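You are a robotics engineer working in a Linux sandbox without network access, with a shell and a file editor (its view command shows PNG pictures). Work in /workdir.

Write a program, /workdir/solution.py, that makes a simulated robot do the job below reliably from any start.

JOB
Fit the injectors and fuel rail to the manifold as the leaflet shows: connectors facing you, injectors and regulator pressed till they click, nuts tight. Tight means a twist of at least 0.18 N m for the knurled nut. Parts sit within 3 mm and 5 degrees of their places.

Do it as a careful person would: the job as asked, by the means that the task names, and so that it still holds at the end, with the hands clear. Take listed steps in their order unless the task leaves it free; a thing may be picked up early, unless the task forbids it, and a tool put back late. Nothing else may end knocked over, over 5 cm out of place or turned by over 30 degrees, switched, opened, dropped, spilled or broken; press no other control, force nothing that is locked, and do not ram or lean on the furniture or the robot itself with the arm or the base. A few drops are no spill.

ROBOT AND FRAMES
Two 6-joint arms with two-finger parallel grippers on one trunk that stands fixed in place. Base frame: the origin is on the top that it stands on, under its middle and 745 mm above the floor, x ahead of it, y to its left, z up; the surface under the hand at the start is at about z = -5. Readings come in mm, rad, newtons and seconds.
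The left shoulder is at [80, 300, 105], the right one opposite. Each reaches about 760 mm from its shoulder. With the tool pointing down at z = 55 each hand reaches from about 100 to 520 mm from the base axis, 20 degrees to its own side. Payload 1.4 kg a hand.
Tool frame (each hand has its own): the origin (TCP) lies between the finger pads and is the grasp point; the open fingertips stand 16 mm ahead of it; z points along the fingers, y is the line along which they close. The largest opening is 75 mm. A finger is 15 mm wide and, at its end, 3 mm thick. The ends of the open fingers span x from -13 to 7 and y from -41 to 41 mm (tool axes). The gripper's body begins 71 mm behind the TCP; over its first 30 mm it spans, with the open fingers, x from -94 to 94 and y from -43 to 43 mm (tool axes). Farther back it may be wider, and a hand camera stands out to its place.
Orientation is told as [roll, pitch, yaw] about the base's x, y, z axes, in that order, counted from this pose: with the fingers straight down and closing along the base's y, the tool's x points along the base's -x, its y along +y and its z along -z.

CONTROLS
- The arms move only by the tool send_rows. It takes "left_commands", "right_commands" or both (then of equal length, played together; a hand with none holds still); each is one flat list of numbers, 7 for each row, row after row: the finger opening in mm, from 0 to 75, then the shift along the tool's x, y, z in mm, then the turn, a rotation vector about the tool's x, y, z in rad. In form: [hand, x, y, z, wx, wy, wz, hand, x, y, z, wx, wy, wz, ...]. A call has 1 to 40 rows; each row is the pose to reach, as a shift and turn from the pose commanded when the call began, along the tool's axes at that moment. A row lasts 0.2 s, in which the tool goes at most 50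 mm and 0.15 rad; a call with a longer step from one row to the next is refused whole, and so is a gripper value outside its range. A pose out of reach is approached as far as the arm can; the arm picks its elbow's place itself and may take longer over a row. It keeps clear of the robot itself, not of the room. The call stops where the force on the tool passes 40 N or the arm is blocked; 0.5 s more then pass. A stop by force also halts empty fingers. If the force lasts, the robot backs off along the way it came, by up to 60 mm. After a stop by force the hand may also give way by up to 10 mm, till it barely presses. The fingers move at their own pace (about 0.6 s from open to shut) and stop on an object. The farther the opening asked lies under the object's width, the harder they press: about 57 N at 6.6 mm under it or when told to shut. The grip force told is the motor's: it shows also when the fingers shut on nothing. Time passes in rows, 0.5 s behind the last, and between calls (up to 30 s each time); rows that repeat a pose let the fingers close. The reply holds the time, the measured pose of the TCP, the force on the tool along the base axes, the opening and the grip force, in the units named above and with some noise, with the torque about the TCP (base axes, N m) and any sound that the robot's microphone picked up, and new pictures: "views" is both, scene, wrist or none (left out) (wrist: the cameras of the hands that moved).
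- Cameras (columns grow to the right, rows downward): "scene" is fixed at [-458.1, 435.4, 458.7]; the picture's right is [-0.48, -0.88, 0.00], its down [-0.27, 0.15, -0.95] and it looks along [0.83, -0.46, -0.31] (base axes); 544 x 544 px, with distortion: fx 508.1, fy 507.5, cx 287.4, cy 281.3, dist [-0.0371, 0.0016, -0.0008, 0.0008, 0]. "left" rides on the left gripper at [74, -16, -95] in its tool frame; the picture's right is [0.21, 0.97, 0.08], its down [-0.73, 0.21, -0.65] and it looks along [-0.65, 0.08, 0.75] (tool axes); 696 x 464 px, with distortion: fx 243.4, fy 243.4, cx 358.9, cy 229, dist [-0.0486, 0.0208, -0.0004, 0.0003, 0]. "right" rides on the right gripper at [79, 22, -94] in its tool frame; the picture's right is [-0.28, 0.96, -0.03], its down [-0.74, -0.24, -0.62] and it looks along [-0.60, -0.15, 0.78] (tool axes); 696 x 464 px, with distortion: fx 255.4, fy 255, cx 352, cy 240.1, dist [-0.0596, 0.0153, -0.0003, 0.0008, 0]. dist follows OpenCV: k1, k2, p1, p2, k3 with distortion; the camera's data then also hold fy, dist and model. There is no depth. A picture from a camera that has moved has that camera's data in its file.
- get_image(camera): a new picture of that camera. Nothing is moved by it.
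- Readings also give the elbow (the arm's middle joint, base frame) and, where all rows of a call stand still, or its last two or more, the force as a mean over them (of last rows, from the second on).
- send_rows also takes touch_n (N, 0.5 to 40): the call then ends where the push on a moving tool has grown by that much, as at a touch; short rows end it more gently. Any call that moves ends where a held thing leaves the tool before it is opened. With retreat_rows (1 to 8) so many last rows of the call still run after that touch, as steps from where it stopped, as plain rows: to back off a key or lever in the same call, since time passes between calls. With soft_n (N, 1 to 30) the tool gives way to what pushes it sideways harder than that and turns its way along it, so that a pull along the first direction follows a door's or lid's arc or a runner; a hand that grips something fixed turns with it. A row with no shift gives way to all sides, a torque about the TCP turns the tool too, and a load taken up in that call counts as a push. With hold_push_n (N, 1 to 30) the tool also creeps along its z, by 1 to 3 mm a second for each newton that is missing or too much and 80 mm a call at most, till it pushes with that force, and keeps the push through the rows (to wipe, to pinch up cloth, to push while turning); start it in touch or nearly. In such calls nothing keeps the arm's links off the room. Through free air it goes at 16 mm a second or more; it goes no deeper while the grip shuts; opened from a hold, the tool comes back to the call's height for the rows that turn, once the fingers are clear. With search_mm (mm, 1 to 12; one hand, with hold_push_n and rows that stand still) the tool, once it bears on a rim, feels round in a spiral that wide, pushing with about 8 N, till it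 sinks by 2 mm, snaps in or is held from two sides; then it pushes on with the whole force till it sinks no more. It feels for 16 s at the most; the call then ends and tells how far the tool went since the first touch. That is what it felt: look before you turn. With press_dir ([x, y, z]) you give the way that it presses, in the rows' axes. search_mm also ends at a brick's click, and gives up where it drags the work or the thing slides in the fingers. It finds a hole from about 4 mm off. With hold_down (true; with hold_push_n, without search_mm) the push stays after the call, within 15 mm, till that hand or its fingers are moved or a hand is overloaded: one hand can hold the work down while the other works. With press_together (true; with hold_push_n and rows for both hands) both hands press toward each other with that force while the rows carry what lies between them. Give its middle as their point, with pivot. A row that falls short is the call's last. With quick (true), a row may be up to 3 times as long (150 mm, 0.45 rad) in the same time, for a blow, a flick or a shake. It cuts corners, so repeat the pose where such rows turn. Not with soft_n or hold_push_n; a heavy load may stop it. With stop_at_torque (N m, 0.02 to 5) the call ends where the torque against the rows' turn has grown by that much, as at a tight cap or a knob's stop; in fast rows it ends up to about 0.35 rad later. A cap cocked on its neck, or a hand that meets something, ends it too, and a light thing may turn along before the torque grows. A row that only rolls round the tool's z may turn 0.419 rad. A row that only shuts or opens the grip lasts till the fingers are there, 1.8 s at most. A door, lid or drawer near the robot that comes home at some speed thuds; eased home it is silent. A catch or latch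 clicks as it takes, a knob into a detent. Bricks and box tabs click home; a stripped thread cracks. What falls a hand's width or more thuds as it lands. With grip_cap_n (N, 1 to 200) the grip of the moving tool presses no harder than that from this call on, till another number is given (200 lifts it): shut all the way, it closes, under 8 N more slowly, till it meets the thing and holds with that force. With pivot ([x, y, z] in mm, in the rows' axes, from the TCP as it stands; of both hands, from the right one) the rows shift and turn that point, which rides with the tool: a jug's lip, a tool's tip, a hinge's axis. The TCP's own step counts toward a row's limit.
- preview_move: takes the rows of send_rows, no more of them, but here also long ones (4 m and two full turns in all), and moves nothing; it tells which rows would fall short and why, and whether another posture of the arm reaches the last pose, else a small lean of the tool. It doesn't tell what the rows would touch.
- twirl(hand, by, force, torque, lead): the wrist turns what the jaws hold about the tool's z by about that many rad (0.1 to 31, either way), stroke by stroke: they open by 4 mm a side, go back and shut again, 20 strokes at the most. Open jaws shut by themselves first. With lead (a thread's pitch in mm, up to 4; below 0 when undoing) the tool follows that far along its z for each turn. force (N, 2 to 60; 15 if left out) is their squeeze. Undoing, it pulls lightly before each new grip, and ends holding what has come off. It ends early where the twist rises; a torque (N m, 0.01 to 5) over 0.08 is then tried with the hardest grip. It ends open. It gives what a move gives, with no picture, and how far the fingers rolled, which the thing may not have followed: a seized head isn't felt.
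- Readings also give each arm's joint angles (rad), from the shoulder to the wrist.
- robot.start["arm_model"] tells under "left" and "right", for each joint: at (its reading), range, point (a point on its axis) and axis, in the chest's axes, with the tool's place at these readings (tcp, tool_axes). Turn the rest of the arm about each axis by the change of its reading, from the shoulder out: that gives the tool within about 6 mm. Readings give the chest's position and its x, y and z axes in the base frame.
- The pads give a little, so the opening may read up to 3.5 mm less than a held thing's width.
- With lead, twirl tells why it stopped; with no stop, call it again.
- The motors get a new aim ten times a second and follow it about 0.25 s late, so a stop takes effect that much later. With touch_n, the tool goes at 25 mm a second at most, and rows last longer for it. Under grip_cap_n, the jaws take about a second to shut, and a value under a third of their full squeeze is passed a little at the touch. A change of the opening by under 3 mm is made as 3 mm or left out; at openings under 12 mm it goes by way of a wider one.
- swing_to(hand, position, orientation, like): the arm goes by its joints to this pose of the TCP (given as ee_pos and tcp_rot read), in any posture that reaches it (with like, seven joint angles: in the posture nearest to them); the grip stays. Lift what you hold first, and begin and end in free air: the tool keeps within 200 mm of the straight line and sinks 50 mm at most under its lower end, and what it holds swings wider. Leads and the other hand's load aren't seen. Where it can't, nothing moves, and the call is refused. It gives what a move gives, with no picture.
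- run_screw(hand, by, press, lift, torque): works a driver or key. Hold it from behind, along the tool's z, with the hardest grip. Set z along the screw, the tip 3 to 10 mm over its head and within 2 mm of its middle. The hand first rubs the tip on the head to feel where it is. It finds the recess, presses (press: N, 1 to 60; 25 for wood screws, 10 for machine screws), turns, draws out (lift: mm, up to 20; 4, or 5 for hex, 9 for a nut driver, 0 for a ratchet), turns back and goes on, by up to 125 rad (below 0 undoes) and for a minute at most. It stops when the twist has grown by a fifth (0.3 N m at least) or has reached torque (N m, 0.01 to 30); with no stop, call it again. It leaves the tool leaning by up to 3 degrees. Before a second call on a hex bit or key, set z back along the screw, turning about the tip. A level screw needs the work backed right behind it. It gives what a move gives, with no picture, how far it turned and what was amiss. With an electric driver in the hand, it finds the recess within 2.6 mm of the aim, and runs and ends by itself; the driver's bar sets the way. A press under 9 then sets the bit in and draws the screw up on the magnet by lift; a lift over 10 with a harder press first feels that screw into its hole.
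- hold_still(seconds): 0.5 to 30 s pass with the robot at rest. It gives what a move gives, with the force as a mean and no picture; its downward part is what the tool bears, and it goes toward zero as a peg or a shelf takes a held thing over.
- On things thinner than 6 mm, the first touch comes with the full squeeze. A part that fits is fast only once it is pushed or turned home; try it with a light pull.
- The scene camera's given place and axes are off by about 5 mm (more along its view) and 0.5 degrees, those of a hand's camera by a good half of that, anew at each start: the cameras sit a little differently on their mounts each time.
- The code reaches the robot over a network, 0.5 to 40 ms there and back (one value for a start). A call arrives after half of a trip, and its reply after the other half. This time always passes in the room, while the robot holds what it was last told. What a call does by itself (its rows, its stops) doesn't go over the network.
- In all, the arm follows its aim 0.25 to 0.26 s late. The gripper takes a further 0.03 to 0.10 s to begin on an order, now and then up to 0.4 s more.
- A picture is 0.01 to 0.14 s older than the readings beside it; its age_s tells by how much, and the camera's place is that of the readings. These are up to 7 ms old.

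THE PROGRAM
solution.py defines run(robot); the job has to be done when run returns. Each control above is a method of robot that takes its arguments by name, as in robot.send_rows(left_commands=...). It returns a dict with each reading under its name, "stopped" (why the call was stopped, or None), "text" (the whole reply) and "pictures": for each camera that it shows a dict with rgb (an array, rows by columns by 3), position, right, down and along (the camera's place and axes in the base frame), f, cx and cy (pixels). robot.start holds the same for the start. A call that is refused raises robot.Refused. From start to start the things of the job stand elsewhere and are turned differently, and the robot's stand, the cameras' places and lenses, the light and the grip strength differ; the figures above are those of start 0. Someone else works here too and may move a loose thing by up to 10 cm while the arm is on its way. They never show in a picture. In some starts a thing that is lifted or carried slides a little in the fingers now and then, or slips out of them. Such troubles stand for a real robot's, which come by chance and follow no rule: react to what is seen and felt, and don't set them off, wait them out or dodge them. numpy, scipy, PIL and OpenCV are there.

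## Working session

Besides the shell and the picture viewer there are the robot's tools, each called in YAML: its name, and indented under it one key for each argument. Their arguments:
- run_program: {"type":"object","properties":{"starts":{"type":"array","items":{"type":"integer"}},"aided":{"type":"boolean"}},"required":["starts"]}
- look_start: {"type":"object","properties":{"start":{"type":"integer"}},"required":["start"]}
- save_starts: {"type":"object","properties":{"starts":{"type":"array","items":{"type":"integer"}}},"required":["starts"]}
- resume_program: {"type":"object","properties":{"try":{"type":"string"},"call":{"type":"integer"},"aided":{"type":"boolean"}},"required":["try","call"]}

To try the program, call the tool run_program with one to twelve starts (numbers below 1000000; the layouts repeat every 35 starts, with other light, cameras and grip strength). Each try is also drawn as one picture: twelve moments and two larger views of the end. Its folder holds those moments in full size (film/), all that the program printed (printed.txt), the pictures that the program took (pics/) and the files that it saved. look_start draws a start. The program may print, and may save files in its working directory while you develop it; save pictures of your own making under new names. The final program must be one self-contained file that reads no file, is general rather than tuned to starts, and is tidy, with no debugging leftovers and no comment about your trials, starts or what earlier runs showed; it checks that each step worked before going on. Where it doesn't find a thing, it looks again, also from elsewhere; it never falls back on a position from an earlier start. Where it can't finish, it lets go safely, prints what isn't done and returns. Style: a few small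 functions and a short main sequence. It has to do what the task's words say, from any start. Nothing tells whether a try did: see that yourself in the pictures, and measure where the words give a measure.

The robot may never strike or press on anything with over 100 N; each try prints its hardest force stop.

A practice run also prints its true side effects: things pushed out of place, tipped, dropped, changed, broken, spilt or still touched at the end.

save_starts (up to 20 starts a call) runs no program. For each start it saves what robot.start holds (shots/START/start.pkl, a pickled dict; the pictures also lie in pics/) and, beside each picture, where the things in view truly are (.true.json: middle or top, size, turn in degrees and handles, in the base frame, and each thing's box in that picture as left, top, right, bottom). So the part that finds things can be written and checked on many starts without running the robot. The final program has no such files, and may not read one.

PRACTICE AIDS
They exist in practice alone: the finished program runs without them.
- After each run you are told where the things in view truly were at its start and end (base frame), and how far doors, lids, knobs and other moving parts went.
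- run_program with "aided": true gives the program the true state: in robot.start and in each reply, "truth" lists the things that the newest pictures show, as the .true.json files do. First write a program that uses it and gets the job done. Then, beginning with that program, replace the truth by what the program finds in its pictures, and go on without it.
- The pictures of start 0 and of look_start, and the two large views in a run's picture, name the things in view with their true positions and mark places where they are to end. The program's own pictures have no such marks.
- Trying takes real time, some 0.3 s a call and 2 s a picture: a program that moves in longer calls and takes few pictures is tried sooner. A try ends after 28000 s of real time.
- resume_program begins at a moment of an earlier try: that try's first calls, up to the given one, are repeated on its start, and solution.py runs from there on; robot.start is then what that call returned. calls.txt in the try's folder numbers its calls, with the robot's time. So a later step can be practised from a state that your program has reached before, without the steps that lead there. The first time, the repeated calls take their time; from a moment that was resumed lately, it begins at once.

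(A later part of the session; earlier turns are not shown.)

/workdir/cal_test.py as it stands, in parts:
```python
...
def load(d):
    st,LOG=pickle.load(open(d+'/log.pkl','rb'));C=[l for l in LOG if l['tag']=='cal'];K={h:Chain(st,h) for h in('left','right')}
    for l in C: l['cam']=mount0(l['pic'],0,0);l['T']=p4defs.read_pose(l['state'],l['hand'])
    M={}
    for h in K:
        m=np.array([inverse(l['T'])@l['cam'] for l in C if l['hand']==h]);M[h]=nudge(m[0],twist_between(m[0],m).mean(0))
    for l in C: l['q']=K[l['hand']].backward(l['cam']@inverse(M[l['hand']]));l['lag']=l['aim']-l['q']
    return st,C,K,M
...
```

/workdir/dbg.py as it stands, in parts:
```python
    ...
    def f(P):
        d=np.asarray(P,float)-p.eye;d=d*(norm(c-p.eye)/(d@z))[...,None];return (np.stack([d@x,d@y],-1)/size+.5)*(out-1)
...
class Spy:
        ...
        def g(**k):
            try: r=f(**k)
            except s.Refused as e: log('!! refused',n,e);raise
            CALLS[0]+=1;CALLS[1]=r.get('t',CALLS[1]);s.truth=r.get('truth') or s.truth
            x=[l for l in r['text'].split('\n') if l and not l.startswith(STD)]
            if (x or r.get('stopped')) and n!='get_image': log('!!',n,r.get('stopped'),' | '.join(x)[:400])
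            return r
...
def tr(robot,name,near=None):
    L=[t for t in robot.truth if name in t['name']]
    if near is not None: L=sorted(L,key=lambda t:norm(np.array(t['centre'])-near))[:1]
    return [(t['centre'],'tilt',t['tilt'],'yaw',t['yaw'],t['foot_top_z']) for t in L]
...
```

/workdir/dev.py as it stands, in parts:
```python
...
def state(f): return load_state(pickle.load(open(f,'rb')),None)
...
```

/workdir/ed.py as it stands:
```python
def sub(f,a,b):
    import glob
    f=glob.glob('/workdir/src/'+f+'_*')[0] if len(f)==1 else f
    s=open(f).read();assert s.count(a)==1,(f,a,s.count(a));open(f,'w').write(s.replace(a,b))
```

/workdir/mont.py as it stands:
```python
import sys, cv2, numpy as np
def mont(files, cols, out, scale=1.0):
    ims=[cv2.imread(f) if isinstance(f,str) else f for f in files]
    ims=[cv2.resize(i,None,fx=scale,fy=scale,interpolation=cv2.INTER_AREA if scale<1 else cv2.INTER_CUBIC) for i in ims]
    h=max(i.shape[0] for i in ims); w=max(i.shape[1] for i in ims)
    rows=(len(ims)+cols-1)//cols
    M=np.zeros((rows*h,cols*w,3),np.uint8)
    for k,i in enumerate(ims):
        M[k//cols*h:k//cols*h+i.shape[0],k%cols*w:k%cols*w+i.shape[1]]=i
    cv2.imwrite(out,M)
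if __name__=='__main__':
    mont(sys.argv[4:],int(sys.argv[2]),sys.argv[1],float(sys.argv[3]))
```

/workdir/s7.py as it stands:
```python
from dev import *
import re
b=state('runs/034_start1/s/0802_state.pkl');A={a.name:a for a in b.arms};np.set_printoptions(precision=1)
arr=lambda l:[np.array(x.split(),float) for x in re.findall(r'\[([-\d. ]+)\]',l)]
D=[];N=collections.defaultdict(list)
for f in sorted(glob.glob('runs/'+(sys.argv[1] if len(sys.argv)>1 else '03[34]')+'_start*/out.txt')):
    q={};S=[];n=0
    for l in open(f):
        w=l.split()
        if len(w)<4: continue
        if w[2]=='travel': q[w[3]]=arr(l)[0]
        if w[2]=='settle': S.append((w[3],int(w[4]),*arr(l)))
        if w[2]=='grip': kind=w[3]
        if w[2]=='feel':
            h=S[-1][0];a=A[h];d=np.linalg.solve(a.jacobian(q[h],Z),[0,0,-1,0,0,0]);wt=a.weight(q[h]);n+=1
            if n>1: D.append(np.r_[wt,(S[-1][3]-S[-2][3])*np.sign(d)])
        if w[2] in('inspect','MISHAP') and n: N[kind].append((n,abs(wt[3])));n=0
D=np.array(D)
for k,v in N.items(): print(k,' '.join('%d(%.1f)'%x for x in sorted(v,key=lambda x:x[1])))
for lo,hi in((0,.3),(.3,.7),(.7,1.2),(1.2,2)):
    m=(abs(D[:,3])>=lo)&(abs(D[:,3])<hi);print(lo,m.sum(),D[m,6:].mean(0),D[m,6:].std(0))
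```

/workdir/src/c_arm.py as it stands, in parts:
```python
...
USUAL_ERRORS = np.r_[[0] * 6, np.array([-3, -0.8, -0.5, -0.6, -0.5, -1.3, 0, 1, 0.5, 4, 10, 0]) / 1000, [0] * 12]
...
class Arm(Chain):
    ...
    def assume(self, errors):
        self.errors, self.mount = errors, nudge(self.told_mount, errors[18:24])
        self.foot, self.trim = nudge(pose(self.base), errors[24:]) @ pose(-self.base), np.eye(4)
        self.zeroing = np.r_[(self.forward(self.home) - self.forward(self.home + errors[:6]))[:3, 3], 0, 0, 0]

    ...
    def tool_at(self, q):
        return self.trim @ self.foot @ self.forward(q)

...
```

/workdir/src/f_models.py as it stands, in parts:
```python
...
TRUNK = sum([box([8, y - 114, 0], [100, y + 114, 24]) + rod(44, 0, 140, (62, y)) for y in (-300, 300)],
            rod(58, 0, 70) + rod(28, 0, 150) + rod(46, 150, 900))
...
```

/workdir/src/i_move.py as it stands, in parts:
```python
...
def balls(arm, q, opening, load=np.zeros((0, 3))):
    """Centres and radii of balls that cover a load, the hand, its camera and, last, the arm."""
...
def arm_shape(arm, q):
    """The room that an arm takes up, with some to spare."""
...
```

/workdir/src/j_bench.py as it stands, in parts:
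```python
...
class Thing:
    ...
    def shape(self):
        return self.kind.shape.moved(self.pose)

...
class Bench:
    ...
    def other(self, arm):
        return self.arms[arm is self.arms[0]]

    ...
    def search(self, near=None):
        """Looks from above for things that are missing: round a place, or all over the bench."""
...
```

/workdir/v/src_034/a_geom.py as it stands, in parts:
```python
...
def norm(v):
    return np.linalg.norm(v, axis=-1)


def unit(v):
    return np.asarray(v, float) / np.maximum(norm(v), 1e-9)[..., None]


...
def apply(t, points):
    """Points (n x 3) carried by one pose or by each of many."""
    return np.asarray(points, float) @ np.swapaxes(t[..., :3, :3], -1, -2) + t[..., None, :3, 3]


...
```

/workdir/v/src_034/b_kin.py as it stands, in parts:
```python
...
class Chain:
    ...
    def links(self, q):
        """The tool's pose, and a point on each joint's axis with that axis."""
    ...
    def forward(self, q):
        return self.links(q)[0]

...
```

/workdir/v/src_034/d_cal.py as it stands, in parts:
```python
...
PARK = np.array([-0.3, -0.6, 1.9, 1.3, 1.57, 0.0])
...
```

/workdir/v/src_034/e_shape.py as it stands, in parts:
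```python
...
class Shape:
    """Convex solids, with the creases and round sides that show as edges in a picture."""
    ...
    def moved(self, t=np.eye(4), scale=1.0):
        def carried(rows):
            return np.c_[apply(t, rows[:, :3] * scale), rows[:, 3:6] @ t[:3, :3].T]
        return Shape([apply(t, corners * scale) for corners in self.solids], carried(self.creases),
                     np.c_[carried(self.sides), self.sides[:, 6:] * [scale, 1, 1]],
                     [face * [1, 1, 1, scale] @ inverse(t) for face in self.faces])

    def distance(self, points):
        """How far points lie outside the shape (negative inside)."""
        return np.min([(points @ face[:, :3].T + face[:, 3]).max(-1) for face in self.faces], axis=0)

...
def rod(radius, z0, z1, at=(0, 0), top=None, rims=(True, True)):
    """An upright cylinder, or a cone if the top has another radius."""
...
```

run_program:
  starts: [14]
  aided: true

```text
start 14: the program ran to its end; ended at 27 s after 448 calls; force stops 0; side effects: none; picture: runs/036_start14/film.png
truly, at the start (base frame, mm): injector seal middle [534.0, 82.0, 3.0], turned -78.0 degrees; injector seal middle [284.0, -310.0, 3.0], turned -37.0 degrees; injector seal middle [210.0, 27.0, 3.0], turned -80.0 degrees; injector seal middle [331.0, -352.0, 3.0], turned -177.0 degrees; fuel rail middle [285.0, -112.0, 21.0], turned -103.0 degrees; rail spacer middle [125.0, -251.0, 30.0], turned -22.0 degrees; rail spacer middle [447.0, -484.0, 30.0], turned 24.0 degrees; orange injector middle [482.0, 90.0, 7.0], turned -79.0 degrees; orange injector middle [484.0, 54.0, 12.0], turned 89.0 degrees; orange injector middle [627.0, 129.0, 7.0], turned -165.0 degrees; orange injector middle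 [220.0, 114.0, 7.0], turned -62.0 degrees; knurled nut middle [309.0, 274.0, 5.0], turned 102.0 degrees; knurled nut middle [388.0, 380.0, 5.0], turned -40.0 degrees; pressure regulator middle [132.0, -145.0, 17.0], turned -105.0 degrees; injector stand middle [482.0, 230.0, 12.0], turned -59.0 degrees; regulator stand middle [206.0, -361.0, 27.0], turned -114.0 degrees
truly, at the end (base frame, mm): injector seal middle [534.0, 82.0, 3.0], turned -78.0 degrees; injector seal middle [284.0, -310.0, 3.0], turned -37.0 degrees; injector seal middle [210.0, 27.0, 3.0], turned -80.0 degrees; injector seal middle [331.0, -352.0, 3.0], turned -177.0 degrees; fuel rail middle [285.0, -112.0, 21.0], turned -103.0 degrees; rail spacer middle [125.0, -251.0, 30.0], turned -22.0 degrees; rail spacer middle [447.0, -484.0, 30.0], turned 24.0 degrees; orange injector middle [482.0, 90.0, 7.0], turned -79.0 degrees; orange injector middle [484.0, 54.0, 12.0], turned 89.0 degrees; orange injector middle [627.0, 129.0, 7.0], turned -165.0 degrees; orange injector middle [220.0, 114.0, 7.0], turned -62.0 degrees; knurled nut middle [309.0, 274.0, 5.0], turned 102.0 degrees; knurled nut middle [388.0, 380.0, 5.0], turned -40.0 degrees; pressure regulator middle [132.0, -145.0, 17.0], turned -105.0 degrees; regulator stand middle [206.0, -361.0, 27.0], turned -114.0 degrees; injector stand middle [482.0, 230.0, 12.0], turned -59.0 degrees
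```

```bash
cd /workdir && python3 -c "
import pickle
o,m=pickle.load(open('runs/036_start14/prev.pkl','rb'))
for k in 0,1,2,270,400: print(o[k][0],len(o[k][2]),o[k][3][:420],'\n')"
```

```text
own 31 every row is in reach 

own 39 right hand would fall short: row 25, 26, 27, 28, 29, 30, 31, 32, 33, 34, 35, 36, 37, 38, 39 (row 25: the arm would meet the robot's body; short by 4.0 mm and 0.0 rad; no clear posture reaches the last pose from here) 

own 35 left hand would fall short: row 35 (row 35: the arm would meet the robot's body; short by 9.0 mm and 0.0 rad; no clear posture reaches the last pose from here) 

other 30 every row is in reach 

pole 21 every row is in reach 
```

```bash
cd /workdir && cat > z4.py <<'EOF'
from dev import *
import re
b=state('runs/035_start14/s/0371_state.pkl');A={a.name:a for a in b.arms};o,m=pickle.load(open('runs/036_start14/prev.pkl','rb'))
for a in b.arms: a.assume(0*USUAL_ERRORS);a.aim=a.motors=PARK;a.reply={a.name+'_gripper_width':28}
D=[]
for mode,h,q,t in o:
    r=re.search(r'\(row (\d+): (.*?); short by ([\d.]+)',t);k=int(r[1])-1 if r else None
    if 'REFUSED' in t or (r and (k<9 or 'meet' not in r[2])): continue
    if r: step=norm((A[h].forward(q[k])-A[h].forward(q[k-1]))[:3,3]);x=k-float(r[3])/step;qb=np.array([np.interp(x,np.arange(len(q)),c) for c in q.T])
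    D.append((mode,A[h],bool(r),qb if r else q[-1]))
def feats(a,q):
    c,r=balls(a,q,28);o=b.other(a);s,e=a.links(q)[1][1:3];w=unit(e-s);d=norm(c-s-np.clip((c-s)@w,0,264)[:,None]*w)
    return [d[-7],d[:-11].min(),(TRUNK.distance(c)-r)[-7],(TRUNK.distance(c)-r)[:-11].min(),(TRUNK.distance(c)-r)[-6:].min(),(arm_shape(o,PARK).distance(c)-r).min()]
if __name__=='__main__':
  np.set_printoptions(precision=0)
  for mode in('own','other','pole'):
    for hit in(True,False):
        F=np.array([feats(a,q) for m,a,r,q in D if m==mode and r==hit]).reshape(-1,6)-[62,62,0,0,0,0];w=F.argmin(1)
        for j,n in enumerate(['cam-upper','hand-upper','cam-trunk','hand-trunk','arm-trunk','other']):
            if (w==j).any(): print(mode,'hit ' if hit else 'free',n,(w==j).sum(),np.percentile(F[w==j,j],[0,10,30,50,70,90,100]))
EOF
python3 z4.py
```

```text
own hit  cam-upper 49 [-22. -17. -14.  -8.  -3.   7.  16.]
own hit  hand-upper 168 [-22. -17. -15. -14. -12.  -7.  22.]
own hit  cam-trunk 10 [-9. -9. -7. -4.  1. 11. 20.]
own hit  hand-trunk 20 [-11.  -9.  -2.   3.   7.  18.  21.]
own hit  arm-trunk 1 [-6. -6. -6. -6. -6. -6. -6.]
own free hand-upper 8 [-19. -18. -17. -15. -13. -10. -10.]
other hit  other 94 [-62. -56. -52. -50. -42. -30.  -4.]
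other free other 19 [-62. -54. -44. -37. -20. -15.  -7.]
pole hit  hand-upper 1 [-15. -15. -15. -15. -15. -15. -15.]
pole hit  cam-trunk 11 [-29. -24. -20. -18.  -8.   0.   1.]
pole hit  hand-trunk 4 [-45. -37. -21. -17. -16. -11.  -8.]
pole hit  arm-trunk 6 [-47. -44. -41. -39. -34. -28. -25.]
pole free cam-trunk 8 [-30. -28. -24. -16. -13.  -9.  -5.]
pole free hand-trunk 16 [-37. -33. -16. -12.  -9.  -6.  -5.]
pole free arm-trunk 10 [-53. -35. -26. -23. -21.  -9.  -6.]
```

```bash
cd /workdir && cat > z5.py <<'EOF'
from z4 import *
np.set_printoptions(precision=0)
H=[(a,q,balls(a,q,28)[0],a.links(q)) for m,a,r,q in D if m=='own' and r]
def F(x):
    out=[]
    for a,q,c,(t,J,ax) in H:
        s,e=J[1:3];w=unit(e-s);c=np.vstack([c[:-11],apply(t@a.mount,[[0,x[7],x[6]]])]);d=norm(c-s-np.clip((c-s)@w,0,264)[:,None]*w)
        u=abs((c-s)@ax[1]);v=np.sqrt(norm(c-s)**2-u**2);g=np.hypot(np.maximum(u-x[8],0),np.maximum(v-x[9],0));tr=TRUNK.distance(c)
        out.append([d[-1],d[:-1].min(),g[-1],g[:-1].min(),tr[-1],tr[:-1].min()]-x[:6])
    return np.array(out)
for free in(6,10):
    x0=np.array([50,47,75,60,20,8,-12,0,1,1.]);full=lambda y:np.r_[y,x0[free:]]
    x=full(least_squares(lambda y:F(full(y)).min(1),x0[:free],loss='soft_l1',f_scale=3,max_nfev=25).x);f=F(x);print(x,np.bincount(f.argmin(1)),np.percentile(f.min(1),[0,5,25,50,75,90,95,100]))
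O=np.array([[np.min(np.hypot(norm((c:=balls(a,q,28)[0])[:-11,:2]-b.other(a).base[:2]),np.maximum(c[:-11,2]-130,0))),np.hypot(norm(c[-7,:2]-b.other(a).base[:2]),max(c[-7,2]-130,0))-20] for m,a,r,q in D if m=='other' and r]);print(np.percentile(O.min(1),[0,5,25,50,75,90,95,100]))
EOF
python3 z5.py
```

```text
[ 48.  48.  65.  31.  16.   6. -12.   0.   1.   1.] [ 24 144  23   0  12  45] [-16.  -8.  -2.  -0.   2.   6.  11.  26.]
[ 63.  48.  41.  10. -32.   6. -18.  19. -27.  45.] [ 59 142   3   0   0  44] [-16.  -7.  -2.  -0.   2.   8.  12.  35.]
[ 51.  55.  60.  63.  67.  83.  86. 104.]
```

```bash
cd /workdir && cat > e.py <<'EOF'
from ed import sub
sub('i','''    return shape.moved(arm.tool_at(q)) + Shape([centre + 1.25 * radius * ball
                                                for centre, radius in [*zip(centres[-11:], radii[-11:]), (arm.base + 20 * Z, 100)]])
''','''    return shape.moved(arm.tool_at(q)) + Shape([centre + 1.25 * radius * ball
                                                for centre, radius in [*zip(centres[-11:], radii[-11:]), (arm.base + 10 * X, 66)]])
''')
sub('i',"* way) - 62","* way) - 53")
sub('i',"centres[:, -7::-12]","centres[:, -7::-5]")
sub('f',"rod(44, 0, 140, (62, y))","rod(46, 0, 150, (64, y))")
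sub('f',"rod(46, 150, 900)","rod(40, 150, 900)")
EOF
PYTHONPATH=. python3 e.py; sed -i 's/-\[62,62,/-[53,53,/' z4.py; python3 z4.py | grep hit;  python3 z3.py runs/035_start14/s/0371_state.pkl 125,-251 | tail -5; for s in 9 18; do N=20 W=140 ./lg 035_start$s 'MISHAP|relay|thud' ; done; python3 s7.py 035 | head -6
```

```text
own hit  cam-upper 27 [-13. -12.  -5.  -5.  -1.  14.  19.]
own hit  hand-upper 154 [-13.  -8.  -6.  -5.  -4.  -1.  30.]
own hit  cam-trunk 37 [-13. -12.  -7.  -3.   3.  13.  20.]
own hit  hand-trunk 28 [-13. -10.  -2.   4.   7.  18.  30.]
own hit  arm-trunk 2 [-0.  2.  6. 10. 15. 19. 21.]
other hit  cam-trunk 1 [12. 12. 12. 12. 12. 12. 12.]
other hit  hand-trunk 2 [ 8.  9. 11. 13. 14. 16. 17.]
other hit  arm-trunk 10 [-34. -31. -29. -26. -24. -17.  -4.]
other hit  other 81 [-28. -22. -19. -16. -13.  -2.  13.]
pole hit  hand-upper 1 [-6. -6. -6. -6. -6. -6. -6.]
pole hit  cam-trunk 11 [-29. -24. -20. -18.  -8.   0.   1.]
pole hit  hand-trunk 4 [-39. -32. -19. -14. -12.  -9.  -8.]
pole hit  arm-trunk 6 [-42. -38. -35. -33. -28. -22. -19.]
  3.5 1 [15. 75.] [0.44 0.25] own 3 [('trunk', 4), ('rail', 5)] [ 0.36 -0.2   2.52  1.1   1.49  0.25]
  1.6 1 [15.  67.5] [0.44 0.25] own 2 [('rail', 5), ('man', 10)] [ 0.3  -0.22  2.54  1.1   1.48  0.32]
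  1.3 2 [22.5 82.5] [0.3  0.12] own 1 [('trunk', 2), ('man', 10)] [ 0.41 -0.08  2.4   1.24  1.49  0.16]
  -0.7 2 [30. 90.] [0.27 0.09] own 3 [('rail', -1), ('trunk', 7)] [0.47 0.08 2.34 1.27 1.5  0.09]
  -0.8 2 [22.5 75. ] [0.31 0.12] own -1 [('trunk', 7), ('man', 10)] [ 0.33 -0.1   2.41  1.24  1.47  0.22]
178 305 plan seal [247.21 243.91 4.48] relay 0.00 left hold 0 pitch 0 [282.4 -0.39 0. ]
205 386 MISHAP the seal is gone [set_in bring take] [([240 -75 1] tilt 0 yaw -22 [-4 6])]
263 479 plan seal [216.4 307.41 4.51] relay 0.08 left hold 0 pitch 7 [239.81 2.36 0. ]
631 1168 plan injector [448.88 350.28 9.58] relay 1.40 left hold 0 pitch -90 [276.88 5.28 9.2 ]
1633 2629 plan regulator [286.37 -374.42 19.12] relay 1.09 right hold 0 pitch -90 [226.42 0.03 24.5 ]
299 524 MISHAP no hand can take the seal [set_in bring plan] [([252 425 2] tilt 0 yaw -52 [-3 7])]
299 524 plan injector [258.44 403.12 10.03] relay 1.12 left hold 0 pitch -68 [185.82 280.7 9.85]
623 1124 plan injector [216.7 324.93 9.91] relay 1.02 left hold 0 pitch -90 [172.12 56.15 9.85]
864 1539 plan nut [310.77 -30.87 9.1 ] relay 0.64 right hold 0 pitch 22 [176.02 0.92 0. ]
1672 2788 MISHAP the regulator is gone [set_in bring take] [([167 -203 16] tilt 104 yaw -123 [-18 50])]
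1700 2829 plan regulator [163.99 -203.87 20.1 ] relay 2.93 right hold 2 pitch 82 [185.36 0.41 26.22]
1726 2870 MISHAP the regulator is gone [set_in bring take] [([161 -14 15] tilt 104 yaw 141 [-15 46])]
seal 1(0.0) 1(0.0) 1(0.0) 1(0.0) 1(0.0) 1(0.0) 1(0.0) 2(0.0) 1(0.0) 1(0.0) 1(0.0) 1(0.1) 1(0.1)
spacer 1(0.1) 1(0.2) 1(0.2) 1(0.2) 1(0.5)
injector 1(0.0) 1(0.0) 1(0.1) 1(0.1) 2(0.1) 1(0.2) 1(0.2) 1(0.2)
rail 1(0.3) 1(0.4)
nut 1(0.3) 1(0.3) 1(0.4) 1(0.4)
regulator 1(0.1) 2(0.1)/workdir/s7.py:21: RuntimeWarning: Mean of empty slice.
  m=(abs(D[:,3])>=lo)&(abs(D[:,3])<hi);print(lo,m.sum(),D[m,6:].mean(0),D[m,6:].std(0))
numpy/_core/_methods.py:136: RuntimeWarning: invalid value encountered in divide
  ret = um.true_divide(
numpy/_core/_methods.py:222: RuntimeWarning: Degrees of freedom <= 0 for slice
  ret = _var(a, axis=axis, dtype=dtype, out=out, ddof=ddof,
numpy/_core/_methods.py:180: RuntimeWarning: invalid value encountered in divide
  arrmean = um.true_divide(arrmean, div, out=arrmean,
numpy/_core/_methods.py:211: RuntimeWarning: invalid value encountered in divide
  ret = um.true_divide(
```

run_program:
  starts: [3,11,14,15,16,17,19,20,21,22]
  aided: true

```text
start 3: the program ran to its end; ended at 2745 s after 1827 calls; force stops 0; side effects: none; picture: runs/037_start3/film.png
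truly, at the start (base frame, mm): injector seal middle [496.0, 181.0, 0.0], turned 42.0 degrees; injector seal middle [313.0, 237.0, 0.0], turned 61.0 degrees; injector seal middle [155.0, 363.0, 0.0], turned 7.0 degrees; injector seal middle [568.0, 234.0, 0.0], turned 5.0 degrees; fuel rail middle [297.0, -23.0, 19.0], turned -118.0 degrees; rail spacer middle [181.0, -243.0, 26.0], turned 171.0 degrees; rail spacer middle [335.0, -210.0, 26.0], turned -171.0 degrees; orange injector middle [410.0, 450.0, 4.0], turned 41.0 degrees; orange injector middle [268.0, 318.0, 4.0], turned -71.0 degrees; orange injector middle [324.0, 208.0, 4.0], turned -84.0 degrees; orange injector middle [615.0, 360.0, 4.0], turned 136.0 degrees; knurled nut middle [427.0, -317.0, 2.0], turned 8.0 degrees; knurled nut middle [156.0, -186.0, 2.0], turned -130.0 degrees; injector stand middle [432.0, 246.0, 14.0], turned -107.0 degrees; leaflet middle [640.0, -39.0, 134.0], turned -93.0 degrees
truly, at the end (base frame, mm): injector seal middle [399.0, 102.0, 40.0], turned 11.0 degrees; injector seal middle [391.0, 29.0, 40.0], turned -172.0 degrees; injector seal middle [374.0, -116.0, 40.0], turned 147.0 degrees; injector seal middle [383.0, -43.0, 40.0], turned 94.0 degrees; fuel rail middle [399.0, -12.0, 119.0], turned -97.0 degrees; rail spacer middle [403.0, -83.0, 71.0], turned -157.0 degrees; rail spacer middle [419.0, 63.0, 71.0], turned 106.0 degrees; orange injector middle [376.0, -43.0, 68.0], turned -97.0 degrees; orange injector middle [367.0, -115.0, 68.0], turned -96.0 degrees; orange injector middle [392.0, 103.0, 68.0], turned -96.0 degrees; orange injector middle [384.0, 30.0, 68.0], turned -96.0 degrees; knurled nut middle [403.0, -83.0, 115.0], turned 23.0 degrees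; knurled nut middle [420.0, 63.0, 115.0], turned -63.0 degrees; pressure regulator middle [368.0, -153.0, 159.0], turned -126.0 degrees; regulator stand middle [258.0, -217.0, 4.0], turned -55.0 degrees; injector stand middle [432.0, 246.0, 14.0], turned -107.0 degrees

start 11: the program ran to its end; ended at 2679 s after 1895 calls; force stops 0; side effects: none; picture: runs/037_start11/film.png
truly, at the start (base frame, mm): injector seal middle [125.0, -12.0, -3.0], turned -40.0 degrees; injector seal middle [309.0, 356.0, -3.0], turned -63.0 degrees; injector seal middle [581.0, 409.0, -3.0], turned 28.0 degrees; injector seal middle [440.0, -259.0, -3.0], turned 18.0 degrees; fuel rail middle [297.0, -3.0, 16.0], turned -85.0 degrees; rail spacer middle [391.0, -190.0, 26.0], turned -40.0 degrees; rail spacer middle [223.0, -80.0, 26.0], turned -141.0 degrees; orange injector middle [237.0, 286.0, 2.0], turned 23.0 degrees; orange injector middle [419.0, 267.0, 2.0], turned 179.0 degrees; orange injector middle [526.0, 256.0, 2.0], turned 44.0 degrees; orange injector middle [584.0, 382.0, 2.0], turned 36.0 degrees; knurled nut middle [212.0, 397.0, 0.0], turned -170.0 degrees; knurled nut middle [242.0, -296.0, 0.0], turned -126.0 degrees; pressure regulator middle [460.0, -338.0, 12.0], turned 59.0 degrees; injector stand middle [380.0, 292.0, 6.0], turned -101.0 degrees; regulator stand middle [359.0, -276.0, 2.0], turned -111.0 degrees
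truly, at the end (base frame, mm): injector seal middle [387.0, 53.0, 41.0], turned -135.0 degrees; injector seal middle [378.0, 132.0, 41.0], turned 54.0 degrees; injector seal middle [404.0, -104.0, 41.0], turned 171.0 degrees; injector seal middle [396.0, -26.0, 41.0], turned 156.0 degrees; fuel rail middle [405.0, 11.0, 127.0], turned -84.0 degrees; rail spacer middle [427.0, -62.0, 74.0], turned -25.0 degrees; rail spacer middle [409.0, 96.0, 74.0], turned 9.0 degrees; orange injector middle [388.0, -27.0, 71.0], turned -84.0 degrees; orange injector middle [370.0, 131.0, 71.0], turned -88.0 degrees; orange injector middle [379.0, 52.0, 71.0], turned -84.0 degrees; orange injector middle [397.0, -105.0, 71.0], turned -83.0 degrees; knurled nut middle [409.0, 95.0, 121.0], turned 34.0 degrees; knurled nut middle [427.0, -62.0, 121.0], turned -54.0 degrees; pressure regulator middle [408.0, -145.0, 169.0], turned -53.0 degrees; regulator stand middle [359.0, -276.0, 2.0], turned -111.0 degrees; injector stand middle [379.0, 293.0, 6.0], turned -101.0 degrees

start 14: the program ran to its end; ended at 970 s after 487 calls; force stops 0; side effects: none; picture: runs/037_start14/film.png
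truly, at the start (base frame, mm): injector seal middle [534.0, 82.0, 3.0], turned -78.0 degrees; injector seal middle [284.0, -310.0, 3.0], turned -37.0 degrees; injector seal middle [210.0, 27.0, 3.0], turned -80.0 degrees; injector seal middle [331.0, -352.0, 3.0], turned -177.0 degrees; fuel rail middle [285.0, -112.0, 21.0], turned -103.0 degrees; rail spacer middle [125.0, -251.0, 30.0], turned -22.0 degrees; rail spacer middle [447.0, -484.0, 30.0], turned 24.0 degrees; orange injector middle [482.0, 90.0, 7.0], turned -79.0 degrees; orange injector middle [484.0, 54.0, 12.0], turned 89.0 degrees; orange injector middle [627.0, 129.0, 7.0], turned -165.0 degrees; orange injector middle [220.0, 114.0, 7.0], turned -62.0 degrees; knurled nut middle [309.0, 274.0, 5.0], turned 102.0 degrees; knurled nut middle [388.0, 380.0, 5.0], turned -40.0 degrees; pressure regulator middle [132.0, -145.0, 17.0], turned -105.0 degrees; injector stand middle [482.0, 230.0, 12.0], turned -59.0 degrees; regulator stand middle [206.0, -361.0, 27.0], turned -114.0 degrees
truly, at the end (base frame, mm): injector seal middle [398.0, 8.0, 44.0], turned -106.0 degrees; injector seal middle [369.0, -135.0, 44.0], turned 87.0 degrees; injector seal middle [384.0, -63.0, 44.0], turned -156.0 degrees; injector seal middle [374.0, -359.0, 7.0], turned -147.0 degrees; fuel rail middle [285.0, -112.0, 21.0], turned -103.0 degrees; rail spacer middle [125.0, -251.0, 30.0], turned -22.0 degrees; rail spacer middle [447.0, -484.0, 30.0], turned 24.0 degrees; orange injector middle [482.0, 89.0, 7.0], turned -75.0 degrees; orange injector middle [484.0, 54.0, 12.0], turned 89.0 degrees; orange injector middle [627.0, 129.0, 7.0], turned -165.0 degrees; orange injector middle [220.0, 114.0, 7.0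], turned -62.0 degrees; knurled nut middle [309.0, 274.0, 5.0], turned 102.0 degrees; knurled nut middle [388.0, 380.0, 5.0], turned -40.0 degrees; pressure regulator middle [132.0, -145.0, 17.0], turned -105.0 degrees; regulator stand middle [206.0, -361.0, 27.0], turned -114.0 degrees; injector stand middle [482.0, 230.0, 12.0], turned -59.0 degrees

start 15: the program ran to its end; ended at 3037 s after 1509 calls; force stops 0; side effects: none; picture: runs/037_start15/film.png
truly, at the start (base frame, mm): injector seal middle [568.0, 258.0, -5.0], turned 83.0 degrees; injector seal middle [326.0, 220.0, -5.0], turned -97.0 degrees; injector seal middle [378.0, -444.0, -5.0], turned -51.0 degrees; fuel rail middle [246.0, -43.0, 13.0], turned -81.0 degrees; rail spacer middle [435.0, -404.0, 23.0], turned 129.0 degrees; rail spacer middle [218.0, -431.0, 23.0], turned -129.0 degrees; orange injector middle [426.0, -86.0, 36.0], turned -63.0 degrees; orange injector middle [548.0, 270.0, 5.0], turned 147.0 degrees; orange injector middle [275.0, 341.0, 0.0], turned 94.0 degrees; orange injector middle [308.0, -17.0, 0.0], turned 171.0 degrees; knurled nut middle [435.0, 310.0, -2.0], turned 112.0 degrees; knurled nut middle [196.0, -236.0, -2.0], turned -70.0 degrees; pressure regulator middle [308.0, -482.0, 9.0], turned 80.0 degrees; regulator stand middle [304.0, -398.0, 0.0], turned -95.0 degrees; injector stand middle [415.0, 120.0, 4.0], turned -92.0 degrees; leaflet middle [498.0, 597.0, 133.0], turned -177.0 degrees
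truly, at the end (base frame, mm): injector seal middle [381.0, -32.0, 36.0], turned -116.0 degrees; injector seal middle [385.0, -106.0, 36.0], turned 115.0 degrees; injector seal middle [388.0, -180.0, 36.0], turned 128.0 degrees; fuel rail middle [246.0, -43.0, 13.0], turned -81.0 degrees; rail spacer middle [435.0, -404.0, 23.0], turned 129.0 degrees; rail spacer middle [218.0, -431.0, 23.0], turned -129.0 degrees; orange injector middle [426.0, -86.0, 36.0], turned -63.0 degrees; orange injector middle [548.0, 270.0, 5.0], turned 147.0 degrees; orange injector middle [275.0, 341.0, 0.0], turned 94.0 degrees; orange injector middle [308.0, -17.0, 0.0], turned 171.0 degrees; knurled nut middle [435.0, 310.0, -2.0], turned 112.0 degrees; knurled nut middle [196.0, -236.0, -2.0], turned -70.0 degrees; pressure regulator middle [308.0, -482.0, 9.0], turned 80.0 degrees; regulator stand middle [304.0, -398.0, 0.0], turned -95.0 degrees; injector stand middle [415.0, 120.0, 4.0], turned -92.0 degrees; leaflet middle [498.0, 597.0, 133.0], turned -177.0 degrees

start 16: the program ran to its end; ended at 5466 s after 3775 calls; force stops 0; side effects: none; picture: runs/037_start16/film.png
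truly, at the start (base frame, mm): injector seal middle [501.0, 57.0, 3.0], turned 136.0 degrees; injector seal middle [471.0, 23.0, 3.0], turned -128.0 degrees; injector seal middle [269.0, 121.0, 3.0], turned 171.0 degrees; fuel rail middle [326.0, -158.0, 23.0], turned -78.0 degrees; rail spacer middle [533.0, -488.0, 33.0], turned -97.0 degrees; rail spacer middle [584.0, -510.0, 33.0], turned -67.0 degrees; orange injector middle [459.0, 51.0, 8.0], turned -128.0 degrees; orange injector middle [115.0, 46.0, 8.0], turned -151.0 degrees; orange injector middle [149.0, -80.0, 8.0], turned -142.0 degrees; orange injector middle [205.0, -207.0, 8.0], turned -102.0 degrees; knurled nut middle [373.0, -432.0, 6.0], turned 113.0 degrees; knurled nut middle [486.0, -548.0, 6.0], turned 128.0 degrees; pressure regulator middle [519.0, -403.0, 19.0], turned -5.0 degrees; injector stand middle [470.0, 127.0, 20.0], turned -9.0 degrees; leaflet middle [444.0, 579.0, 130.0], turned -163.0 degrees; regulator stand middle [464.0, -413.0, 9.0], turned -96.0 degrees
truly, at the end (base frame, mm): injector seal middle [441.0, -305.0, 48.0], turned -14.0 degrees; injector seal middle [394.0, -65.0, 48.0], turned -46.0 degrees; injector seal middle [426.0, -225.0, 48.0], turned -177.0 degrees; injector seal middle [410.0, -146.0, 49.0], turned -73.0 degrees; fuel rail middle [240.0, 76.0, 23.0], turned -130.0 degrees; rail spacer middle [430.0, -99.0, 83.0], turned 70.0 degrees; rail spacer middle [461.0, -260.0, 83.0], turned 86.0 degrees; orange injector middle [386.0, -67.0, 80.0], turned -79.0 degrees; orange injector middle [434.0, -307.0, 80.0], turned -79.0 degrees; orange injector middle [418.0, -227.0, 80.0], turned -79.0 degrees; orange injector middle [402.0, -147.0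, 81.0], turned -79.0 degrees; knurled nut middle [373.0, -432.0, 6.0], turned 113.0 degrees; knurled nut middle [486.0, -548.0, 6.0], turned 128.0 degrees; pressure regulator middle [519.0, -403.0, 19.0], turned -5.0 degrees; regulator stand middle [464.0, -413.0, 9.0], turned -96.0 degrees; leaflet middle [443.0, 581.0, 130.0], turned -163.0 degrees

start 17: the program ran to its end; ended at 3031 s after 1706 calls; force stops 0; side effects: none; picture: runs/037_start17/film.png
truly, at the start (base frame, mm): injector seal middle [618.0, 219.0, 2.0], turned 141.0 degrees; injector seal middle [359.0, 122.0, 2.0], turned 149.0 degrees; injector seal middle [279.0, 265.0, 2.0], turned 103.0 degrees; injector seal middle [500.0, -109.0, 2.0], turned 77.0 degrees; fuel rail middle [132.0, -177.0, 20.0], turned 173.0 degrees; rail spacer middle [272.0, -386.0, 29.0], turned 16.0 degrees; rail spacer middle [363.0, -367.0, 29.0], turned 174.0 degrees; orange injector middle [385.0, 207.0, 6.0], turned -41.0 degrees; orange injector middle [549.0, 297.0, 6.0], turned -133.0 degrees; orange injector middle [273.0, 35.0, 6.0], turned 37.0 degrees; knurled nut middle [316.0, -438.0, 4.0], turned 15.0 degrees; pressure regulator middle [265.0, -101.0, 16.0], turned -73.0 degrees; injector stand middle [483.0, 176.0, 11.0], turned -139.0 degrees; leaflet middle [638.0, -150.0, 127.0], turned -97.0 degrees; leaflet middle [620.0, 575.0, 127.0], turned 166.0 degrees
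truly, at the end (base frame, mm): injector seal middle [622.0, 223.0, 2.0], turned 141.0 degrees; injector seal middle [387.0, -23.0, 43.0], turned 134.0 degrees; injector seal middle [374.0, -96.0, 43.0], turned -18.0 degrees; injector seal middle [500.0, -109.0, 2.0], turned 77.0 degrees; fuel rail middle [132.0, -177.0, 20.0], turned 173.0 degrees; rail spacer middle [272.0, -386.0, 29.0], turned 16.0 degrees; rail spacer middle [363.0, -367.0, 29.0], turned 174.0 degrees; orange injector middle [385.0, 207.0, 6.0], turned -41.0 degrees; orange injector middle [549.0, 297.0, 6.0], turned -133.0 degrees; orange injector middle [273.0, 35.0, 6.0], turned 37.0 degrees; knurled nut middle [115.0, -458.0, 4.0], turned 86.0 degrees; knurled nut middle [316.0, -438.0, 4.0], turned 15.0 degrees; pressure regulator middle [265.0, -101.0, 16.0], turned -73.0 degrees; regulator stand middle [175.0, -335.0, 7.0], turned -144.0 degrees; injector stand middle [483.0, 176.0, 11.0], turned -139.0 degrees

start 19: the program ran to its end; ended at 2897 s after 1946 calls; force stops 0; side effects: none; picture: runs/037_start19/film.png
truly, at the start (base frame, mm): injector seal middle [322.0, -357.0, 4.0], turned -8.0 degrees; injector seal middle [159.0, 293.0, 4.0], turned 79.0 degrees; injector seal middle [215.0, 248.0, 4.0], turned 46.0 degrees; injector seal middle [470.0, -431.0, 4.0], turned 140.0 degrees; fuel rail middle [194.0, -164.0, 24.0], turned 86.0 degrees; rail spacer middle [377.0, -402.0, 34.0], turned 84.0 degrees; rail spacer middle [436.0, -363.0, 34.0], turned -58.0 degrees; orange injector middle [282.0, 157.0, 9.0], turned -167.0 degrees; orange injector middle [437.0, 313.0, 9.0], turned -136.0 degrees; orange injector middle [125.0, 83.0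, 9.0], turned -76.0 degrees; orange injector middle [433.0, 53.0, 14.0], turned 90.0 degrees; knurled nut middle [277.0, 265.0, 7.0], turned -151.0 degrees; knurled nut middle [274.0, 55.0, 7.0], turned -58.0 degrees; pressure regulator middle [248.0, -476.0, 19.0], turned 20.0 degrees; injector stand middle [401.0, 177.0, 14.0], turned -102.0 degrees; regulator stand middle [250.0, -398.0, 9.0], turned -100.0 degrees
truly, at the end (base frame, mm): injector seal middle [350.0, -96.0, 49.0], turned -174.0 degrees; injector seal middle [344.0, -259.0, 49.0], turned 133.0 degrees; injector seal middle [353.0, -15.0, 49.0], turned -82.0 degrees; injector seal middle [347.0, -177.0, 49.0], turned -39.0 degrees; fuel rail middle [362.0, -141.0, 138.0], turned -92.0 degrees; rail spacer middle [372.0, -219.0, 83.0], turned 160.0 degrees; rail spacer middle [380.0, -57.0, 83.0], turned 5.0 degrees; orange injector middle [342.0, -96.0, 80.0], turned -92.0 degrees; orange injector middle [336.0, -258.0, 80.0], turned -92.0 degrees; orange injector middle [339.0, -177.0, 80.0], turned -93.0 degrees; orange injector middle [345.0, -14.0, 80.0], turned -93.0 degrees; knurled nut middle [373.0, -219.0, 132.0], turned -56.0 degrees; knurled nut middle [379.0, -56.0, 132.0], turned 79.0 degrees; pressure regulator middle [340.0, -300.0, 181.0], turned -35.0 degrees; regulator stand middle [250.0, -398.0, 9.0], turned -100.0 degrees; injector stand middle [401.0, 177.0, 14.0], turned -102.0 degrees

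start 20: the program ran to its end; ended at 3498 s after 2039 calls; force stops 0; side effects: none; picture: runs/037_start20/film.png
truly, at the start (base frame, mm): injector seal middle [187.0, 0.0, -2.0], turned -141.0 degrees; injector seal middle [484.0, -408.0, -2.0], turned 56.0 degrees; injector seal middle [133.0, -516.0, -2.0], turned -20.0 degrees; injector seal middle [502.0, 89.0, -2.0], turned -135.0 degrees; fuel rail middle [288.0, -189.0, 18.0], turned 92.0 degrees; rail spacer middle [341.0, -423.0, 27.0], turned 71.0 degrees; rail spacer middle [322.0, -526.0, 27.0], turned 108.0 degrees; orange injector middle [566.0, 145.0, 3.0], turned -5.0 degrees; orange injector middle [207.0, 40.0, 3.0], turned -73.0 degrees; orange injector middle [200.0, 217.0, 3.0], turned -127.0 degrees; orange injector middle [274.0, 137.0, 3.0], turned 113.0 degrees; knurled nut middle [457.0, 239.0, 1.0], turned -169.0 degrees; injector stand middle [401.0, 90.0, 8.0], turned -113.0 degrees; regulator stand middle [253.0, -492.0, 4.0], turned -89.0 degrees; leaflet middle [479.0, 555.0, 136.0], turned -177.0 degrees; leaflet middle [641.0, -211.0, 136.0], turned -88.0 degrees
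truly, at the end (base frame, mm): injector seal middle [360.0, -67.0, 42.0], turned -133.0 degrees; injector seal middle [368.0, -225.0, 42.0], turned 175.0 degrees; injector seal middle [372.0, -304.0, 42.0], turned 3.0 degrees; injector seal middle [364.0, -146.0, 42.0], turned 100.0 degrees; fuel rail middle [380.0, -189.0, 128.0], turned -87.0 degrees; rail spacer middle [389.0, -105.0, 75.0], turned -179.0 degrees; rail spacer middle [397.0, -263.0, 75.0], turned -138.0 degrees; orange injector middle [365.0, -305.0, 72.0], turned -86.0 degrees; orange injector middle [353.0, -68.0, 72.0], turned -86.0 degrees; orange injector middle [361.0, -225.0, 72.0], turned -88.0 degrees; orange injector middle [357.0, -146.0, 72.0], turned -87.0 degrees; knurled nut middle [398.0, -263.0, 123.0], turned -67.0 degrees; knurled nut middle [389.0, -105.0, 123.0], turned 89.0 degrees; pressure regulator middle [116.0, -271.0, 12.0], turned 36.0 degrees; regulator stand middle [253.0, -492.0, 4.0], turned -89.0 degrees; leaflet middle [479.0, 555.0, 136.0], turned -177.0 degrees

start 21: the program ran to its end; ended at 2778 s after 1931 calls; force stops 0; side effects: none; picture: runs/037_start21/film.png
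truly, at the start (base frame, mm): injector seal middle [404.0, -202.0, -4.0], turned -179.0 degrees; injector seal middle [314.0, 284.0, -4.0], turned -28.0 degrees; injector seal middle [517.0, 296.0, -4.0], turned 136.0 degrees; injector seal middle [363.0, -251.0, -4.0], turned -24.0 degrees; fuel rail middle [252.0, 0.0, 13.0], turned -56.0 degrees; rail spacer middle [429.0, -151.0, 22.0], turned 97.0 degrees; orange injector middle [367.0, 341.0, 0.0], turned 41.0 degrees; orange injector middle [253.0, 325.0, 0.0], turned -61.0 degrees; orange injector middle [642.0, 320.0, 0.0], turned -50.0 degrees; orange injector middle [340.0, 218.0, 0.0], turned 79.0 degrees; knurled nut middle [418.0, 480.0, -1.0], turned 166.0 degrees; knurled nut middle [528.0, 389.0, -1.0], turned -77.0 degrees; pressure regulator middle [311.0, -266.0, 9.0], turned -65.0 degrees; injector stand middle [435.0, 346.0, 5.0], turned -89.0 degrees; regulator stand middle [266.0, -183.0, 19.0], turned -80.0 degrees; leaflet middle [658.0, -55.0, 116.0], turned -103.0 degrees
truly, at the end (base frame, mm): injector seal middle [398.0, 29.0, 35.0], turned -19.0 degrees; injector seal middle [422.0, 168.0, 35.0], turned 137.0 degrees; injector seal middle [410.0, 99.0, 35.0], turned 112.0 degrees; fuel rail middle [415.0, 58.0, 112.0], turned -100.0 degrees; rail spacer middle [440.0, 129.0, 65.0], turned -18.0 degrees; rail spacer middle [416.0, -11.0, 65.0], turned -79.0 degrees; orange injector middle [403.0, 100.0, 62.0], turned -99.0 degrees; orange injector middle [380.0, -40.0, 62.0], turned -100.0 degrees; orange injector middle [391.0, 30.0, 62.0], turned -100.0 degrees; orange injector middle [415.0, 169.0, 62.0], turned -99.0 degrees; knurled nut middle [416.0, -10.0, 107.0],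 turned -97.0 degrees; knurled nut middle [440.0, 129.0, 107.0], turned 17.0 degrees; pressure regulator middle [379.0, -76.0, 150.0], turned 55.0 degrees; regulator stand middle [266.0, -183.0, 19.0], turned -80.0 degrees; injector stand middle [435.0, 346.0, 5.0], turned -89.0 degrees

start 22: the program ran to its end; ended at 2747 s after 1869 calls; force stops 1, the hardest at 40 N; side effects: none; picture: runs/037_start22/film.png
truly, at the start (base frame, mm): injector seal middle [393.0, 392.0, -3.0], turned -175.0 degrees; injector seal middle [161.0, 317.0, -3.0], turned -116.0 degrees; injector seal middle [519.0, 134.0, -3.0], turned -43.0 degrees; fuel rail middle [201.0, -75.0, 16.0], turned -95.0 degrees; rail spacer middle [209.0, -253.0, 26.0], turned 83.0 degrees; rail spacer middle [289.0, -414.0, 26.0], turned -128.0 degrees; orange injector middle [465.0, -6.0, 5.0], turned -28.0 degrees; orange injector middle [301.0, -28.0, 44.0], turned 91.0 degrees; orange injector middle [225.0, 228.0, 2.0], turned 85.0 degrees; knurled nut middle [92.0, 89.0, 0.0], turned 59.0 degrees; pressure regulator middle [124.0, -65.0, 12.0], turned -174.0 degrees; injector stand middle [421.0, 205.0, 6.0], turned -90.0 degrees; leaflet middle [585.0, -130.0, 127.0], turned -102.0 degrees; regulator stand middle [169.0, -370.0, 2.0], turned -135.0 degrees; leaflet middle [621.0, 610.0, 127.0], turned 169.0 degrees
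truly, at the end (base frame, mm): injector seal middle [339.0, 24.0, 40.0], turned -71.0 degrees; fuel rail middle [326.0, -96.0, 124.0], turned -102.0 degrees; rail spacer middle [356.0, -18.0, 73.0], turned 87.0 degrees; rail spacer middle [322.0, -171.0, 73.0], turned -130.0 degrees; orange injector middle [315.0, -50.0, 70.0], turned -102.0 degrees; orange injector middle [281.0, -202.0, 70.0], turned -102.0 degrees; orange injector middle [331.0, 26.0, 70.0], turned -102.0 degrees; knurled nut middle [323.0, -171.0, 119.0], turned -157.0 degrees; knurled nut middle [356.0, -19.0, 119.0], turned -37.0 degrees; pressure regulator middle [279.0, -242.0, 166.0], turned -121.0 degrees; regulator stand middle [169.0, -370.0, 2.0], turned -135.0 degrees; injector stand middle [421.0, 205.0, 6.0], turned -90.0 degrees; leaflet middle [585.0, -130.0, 127.0], turned -102.0 degrees
```

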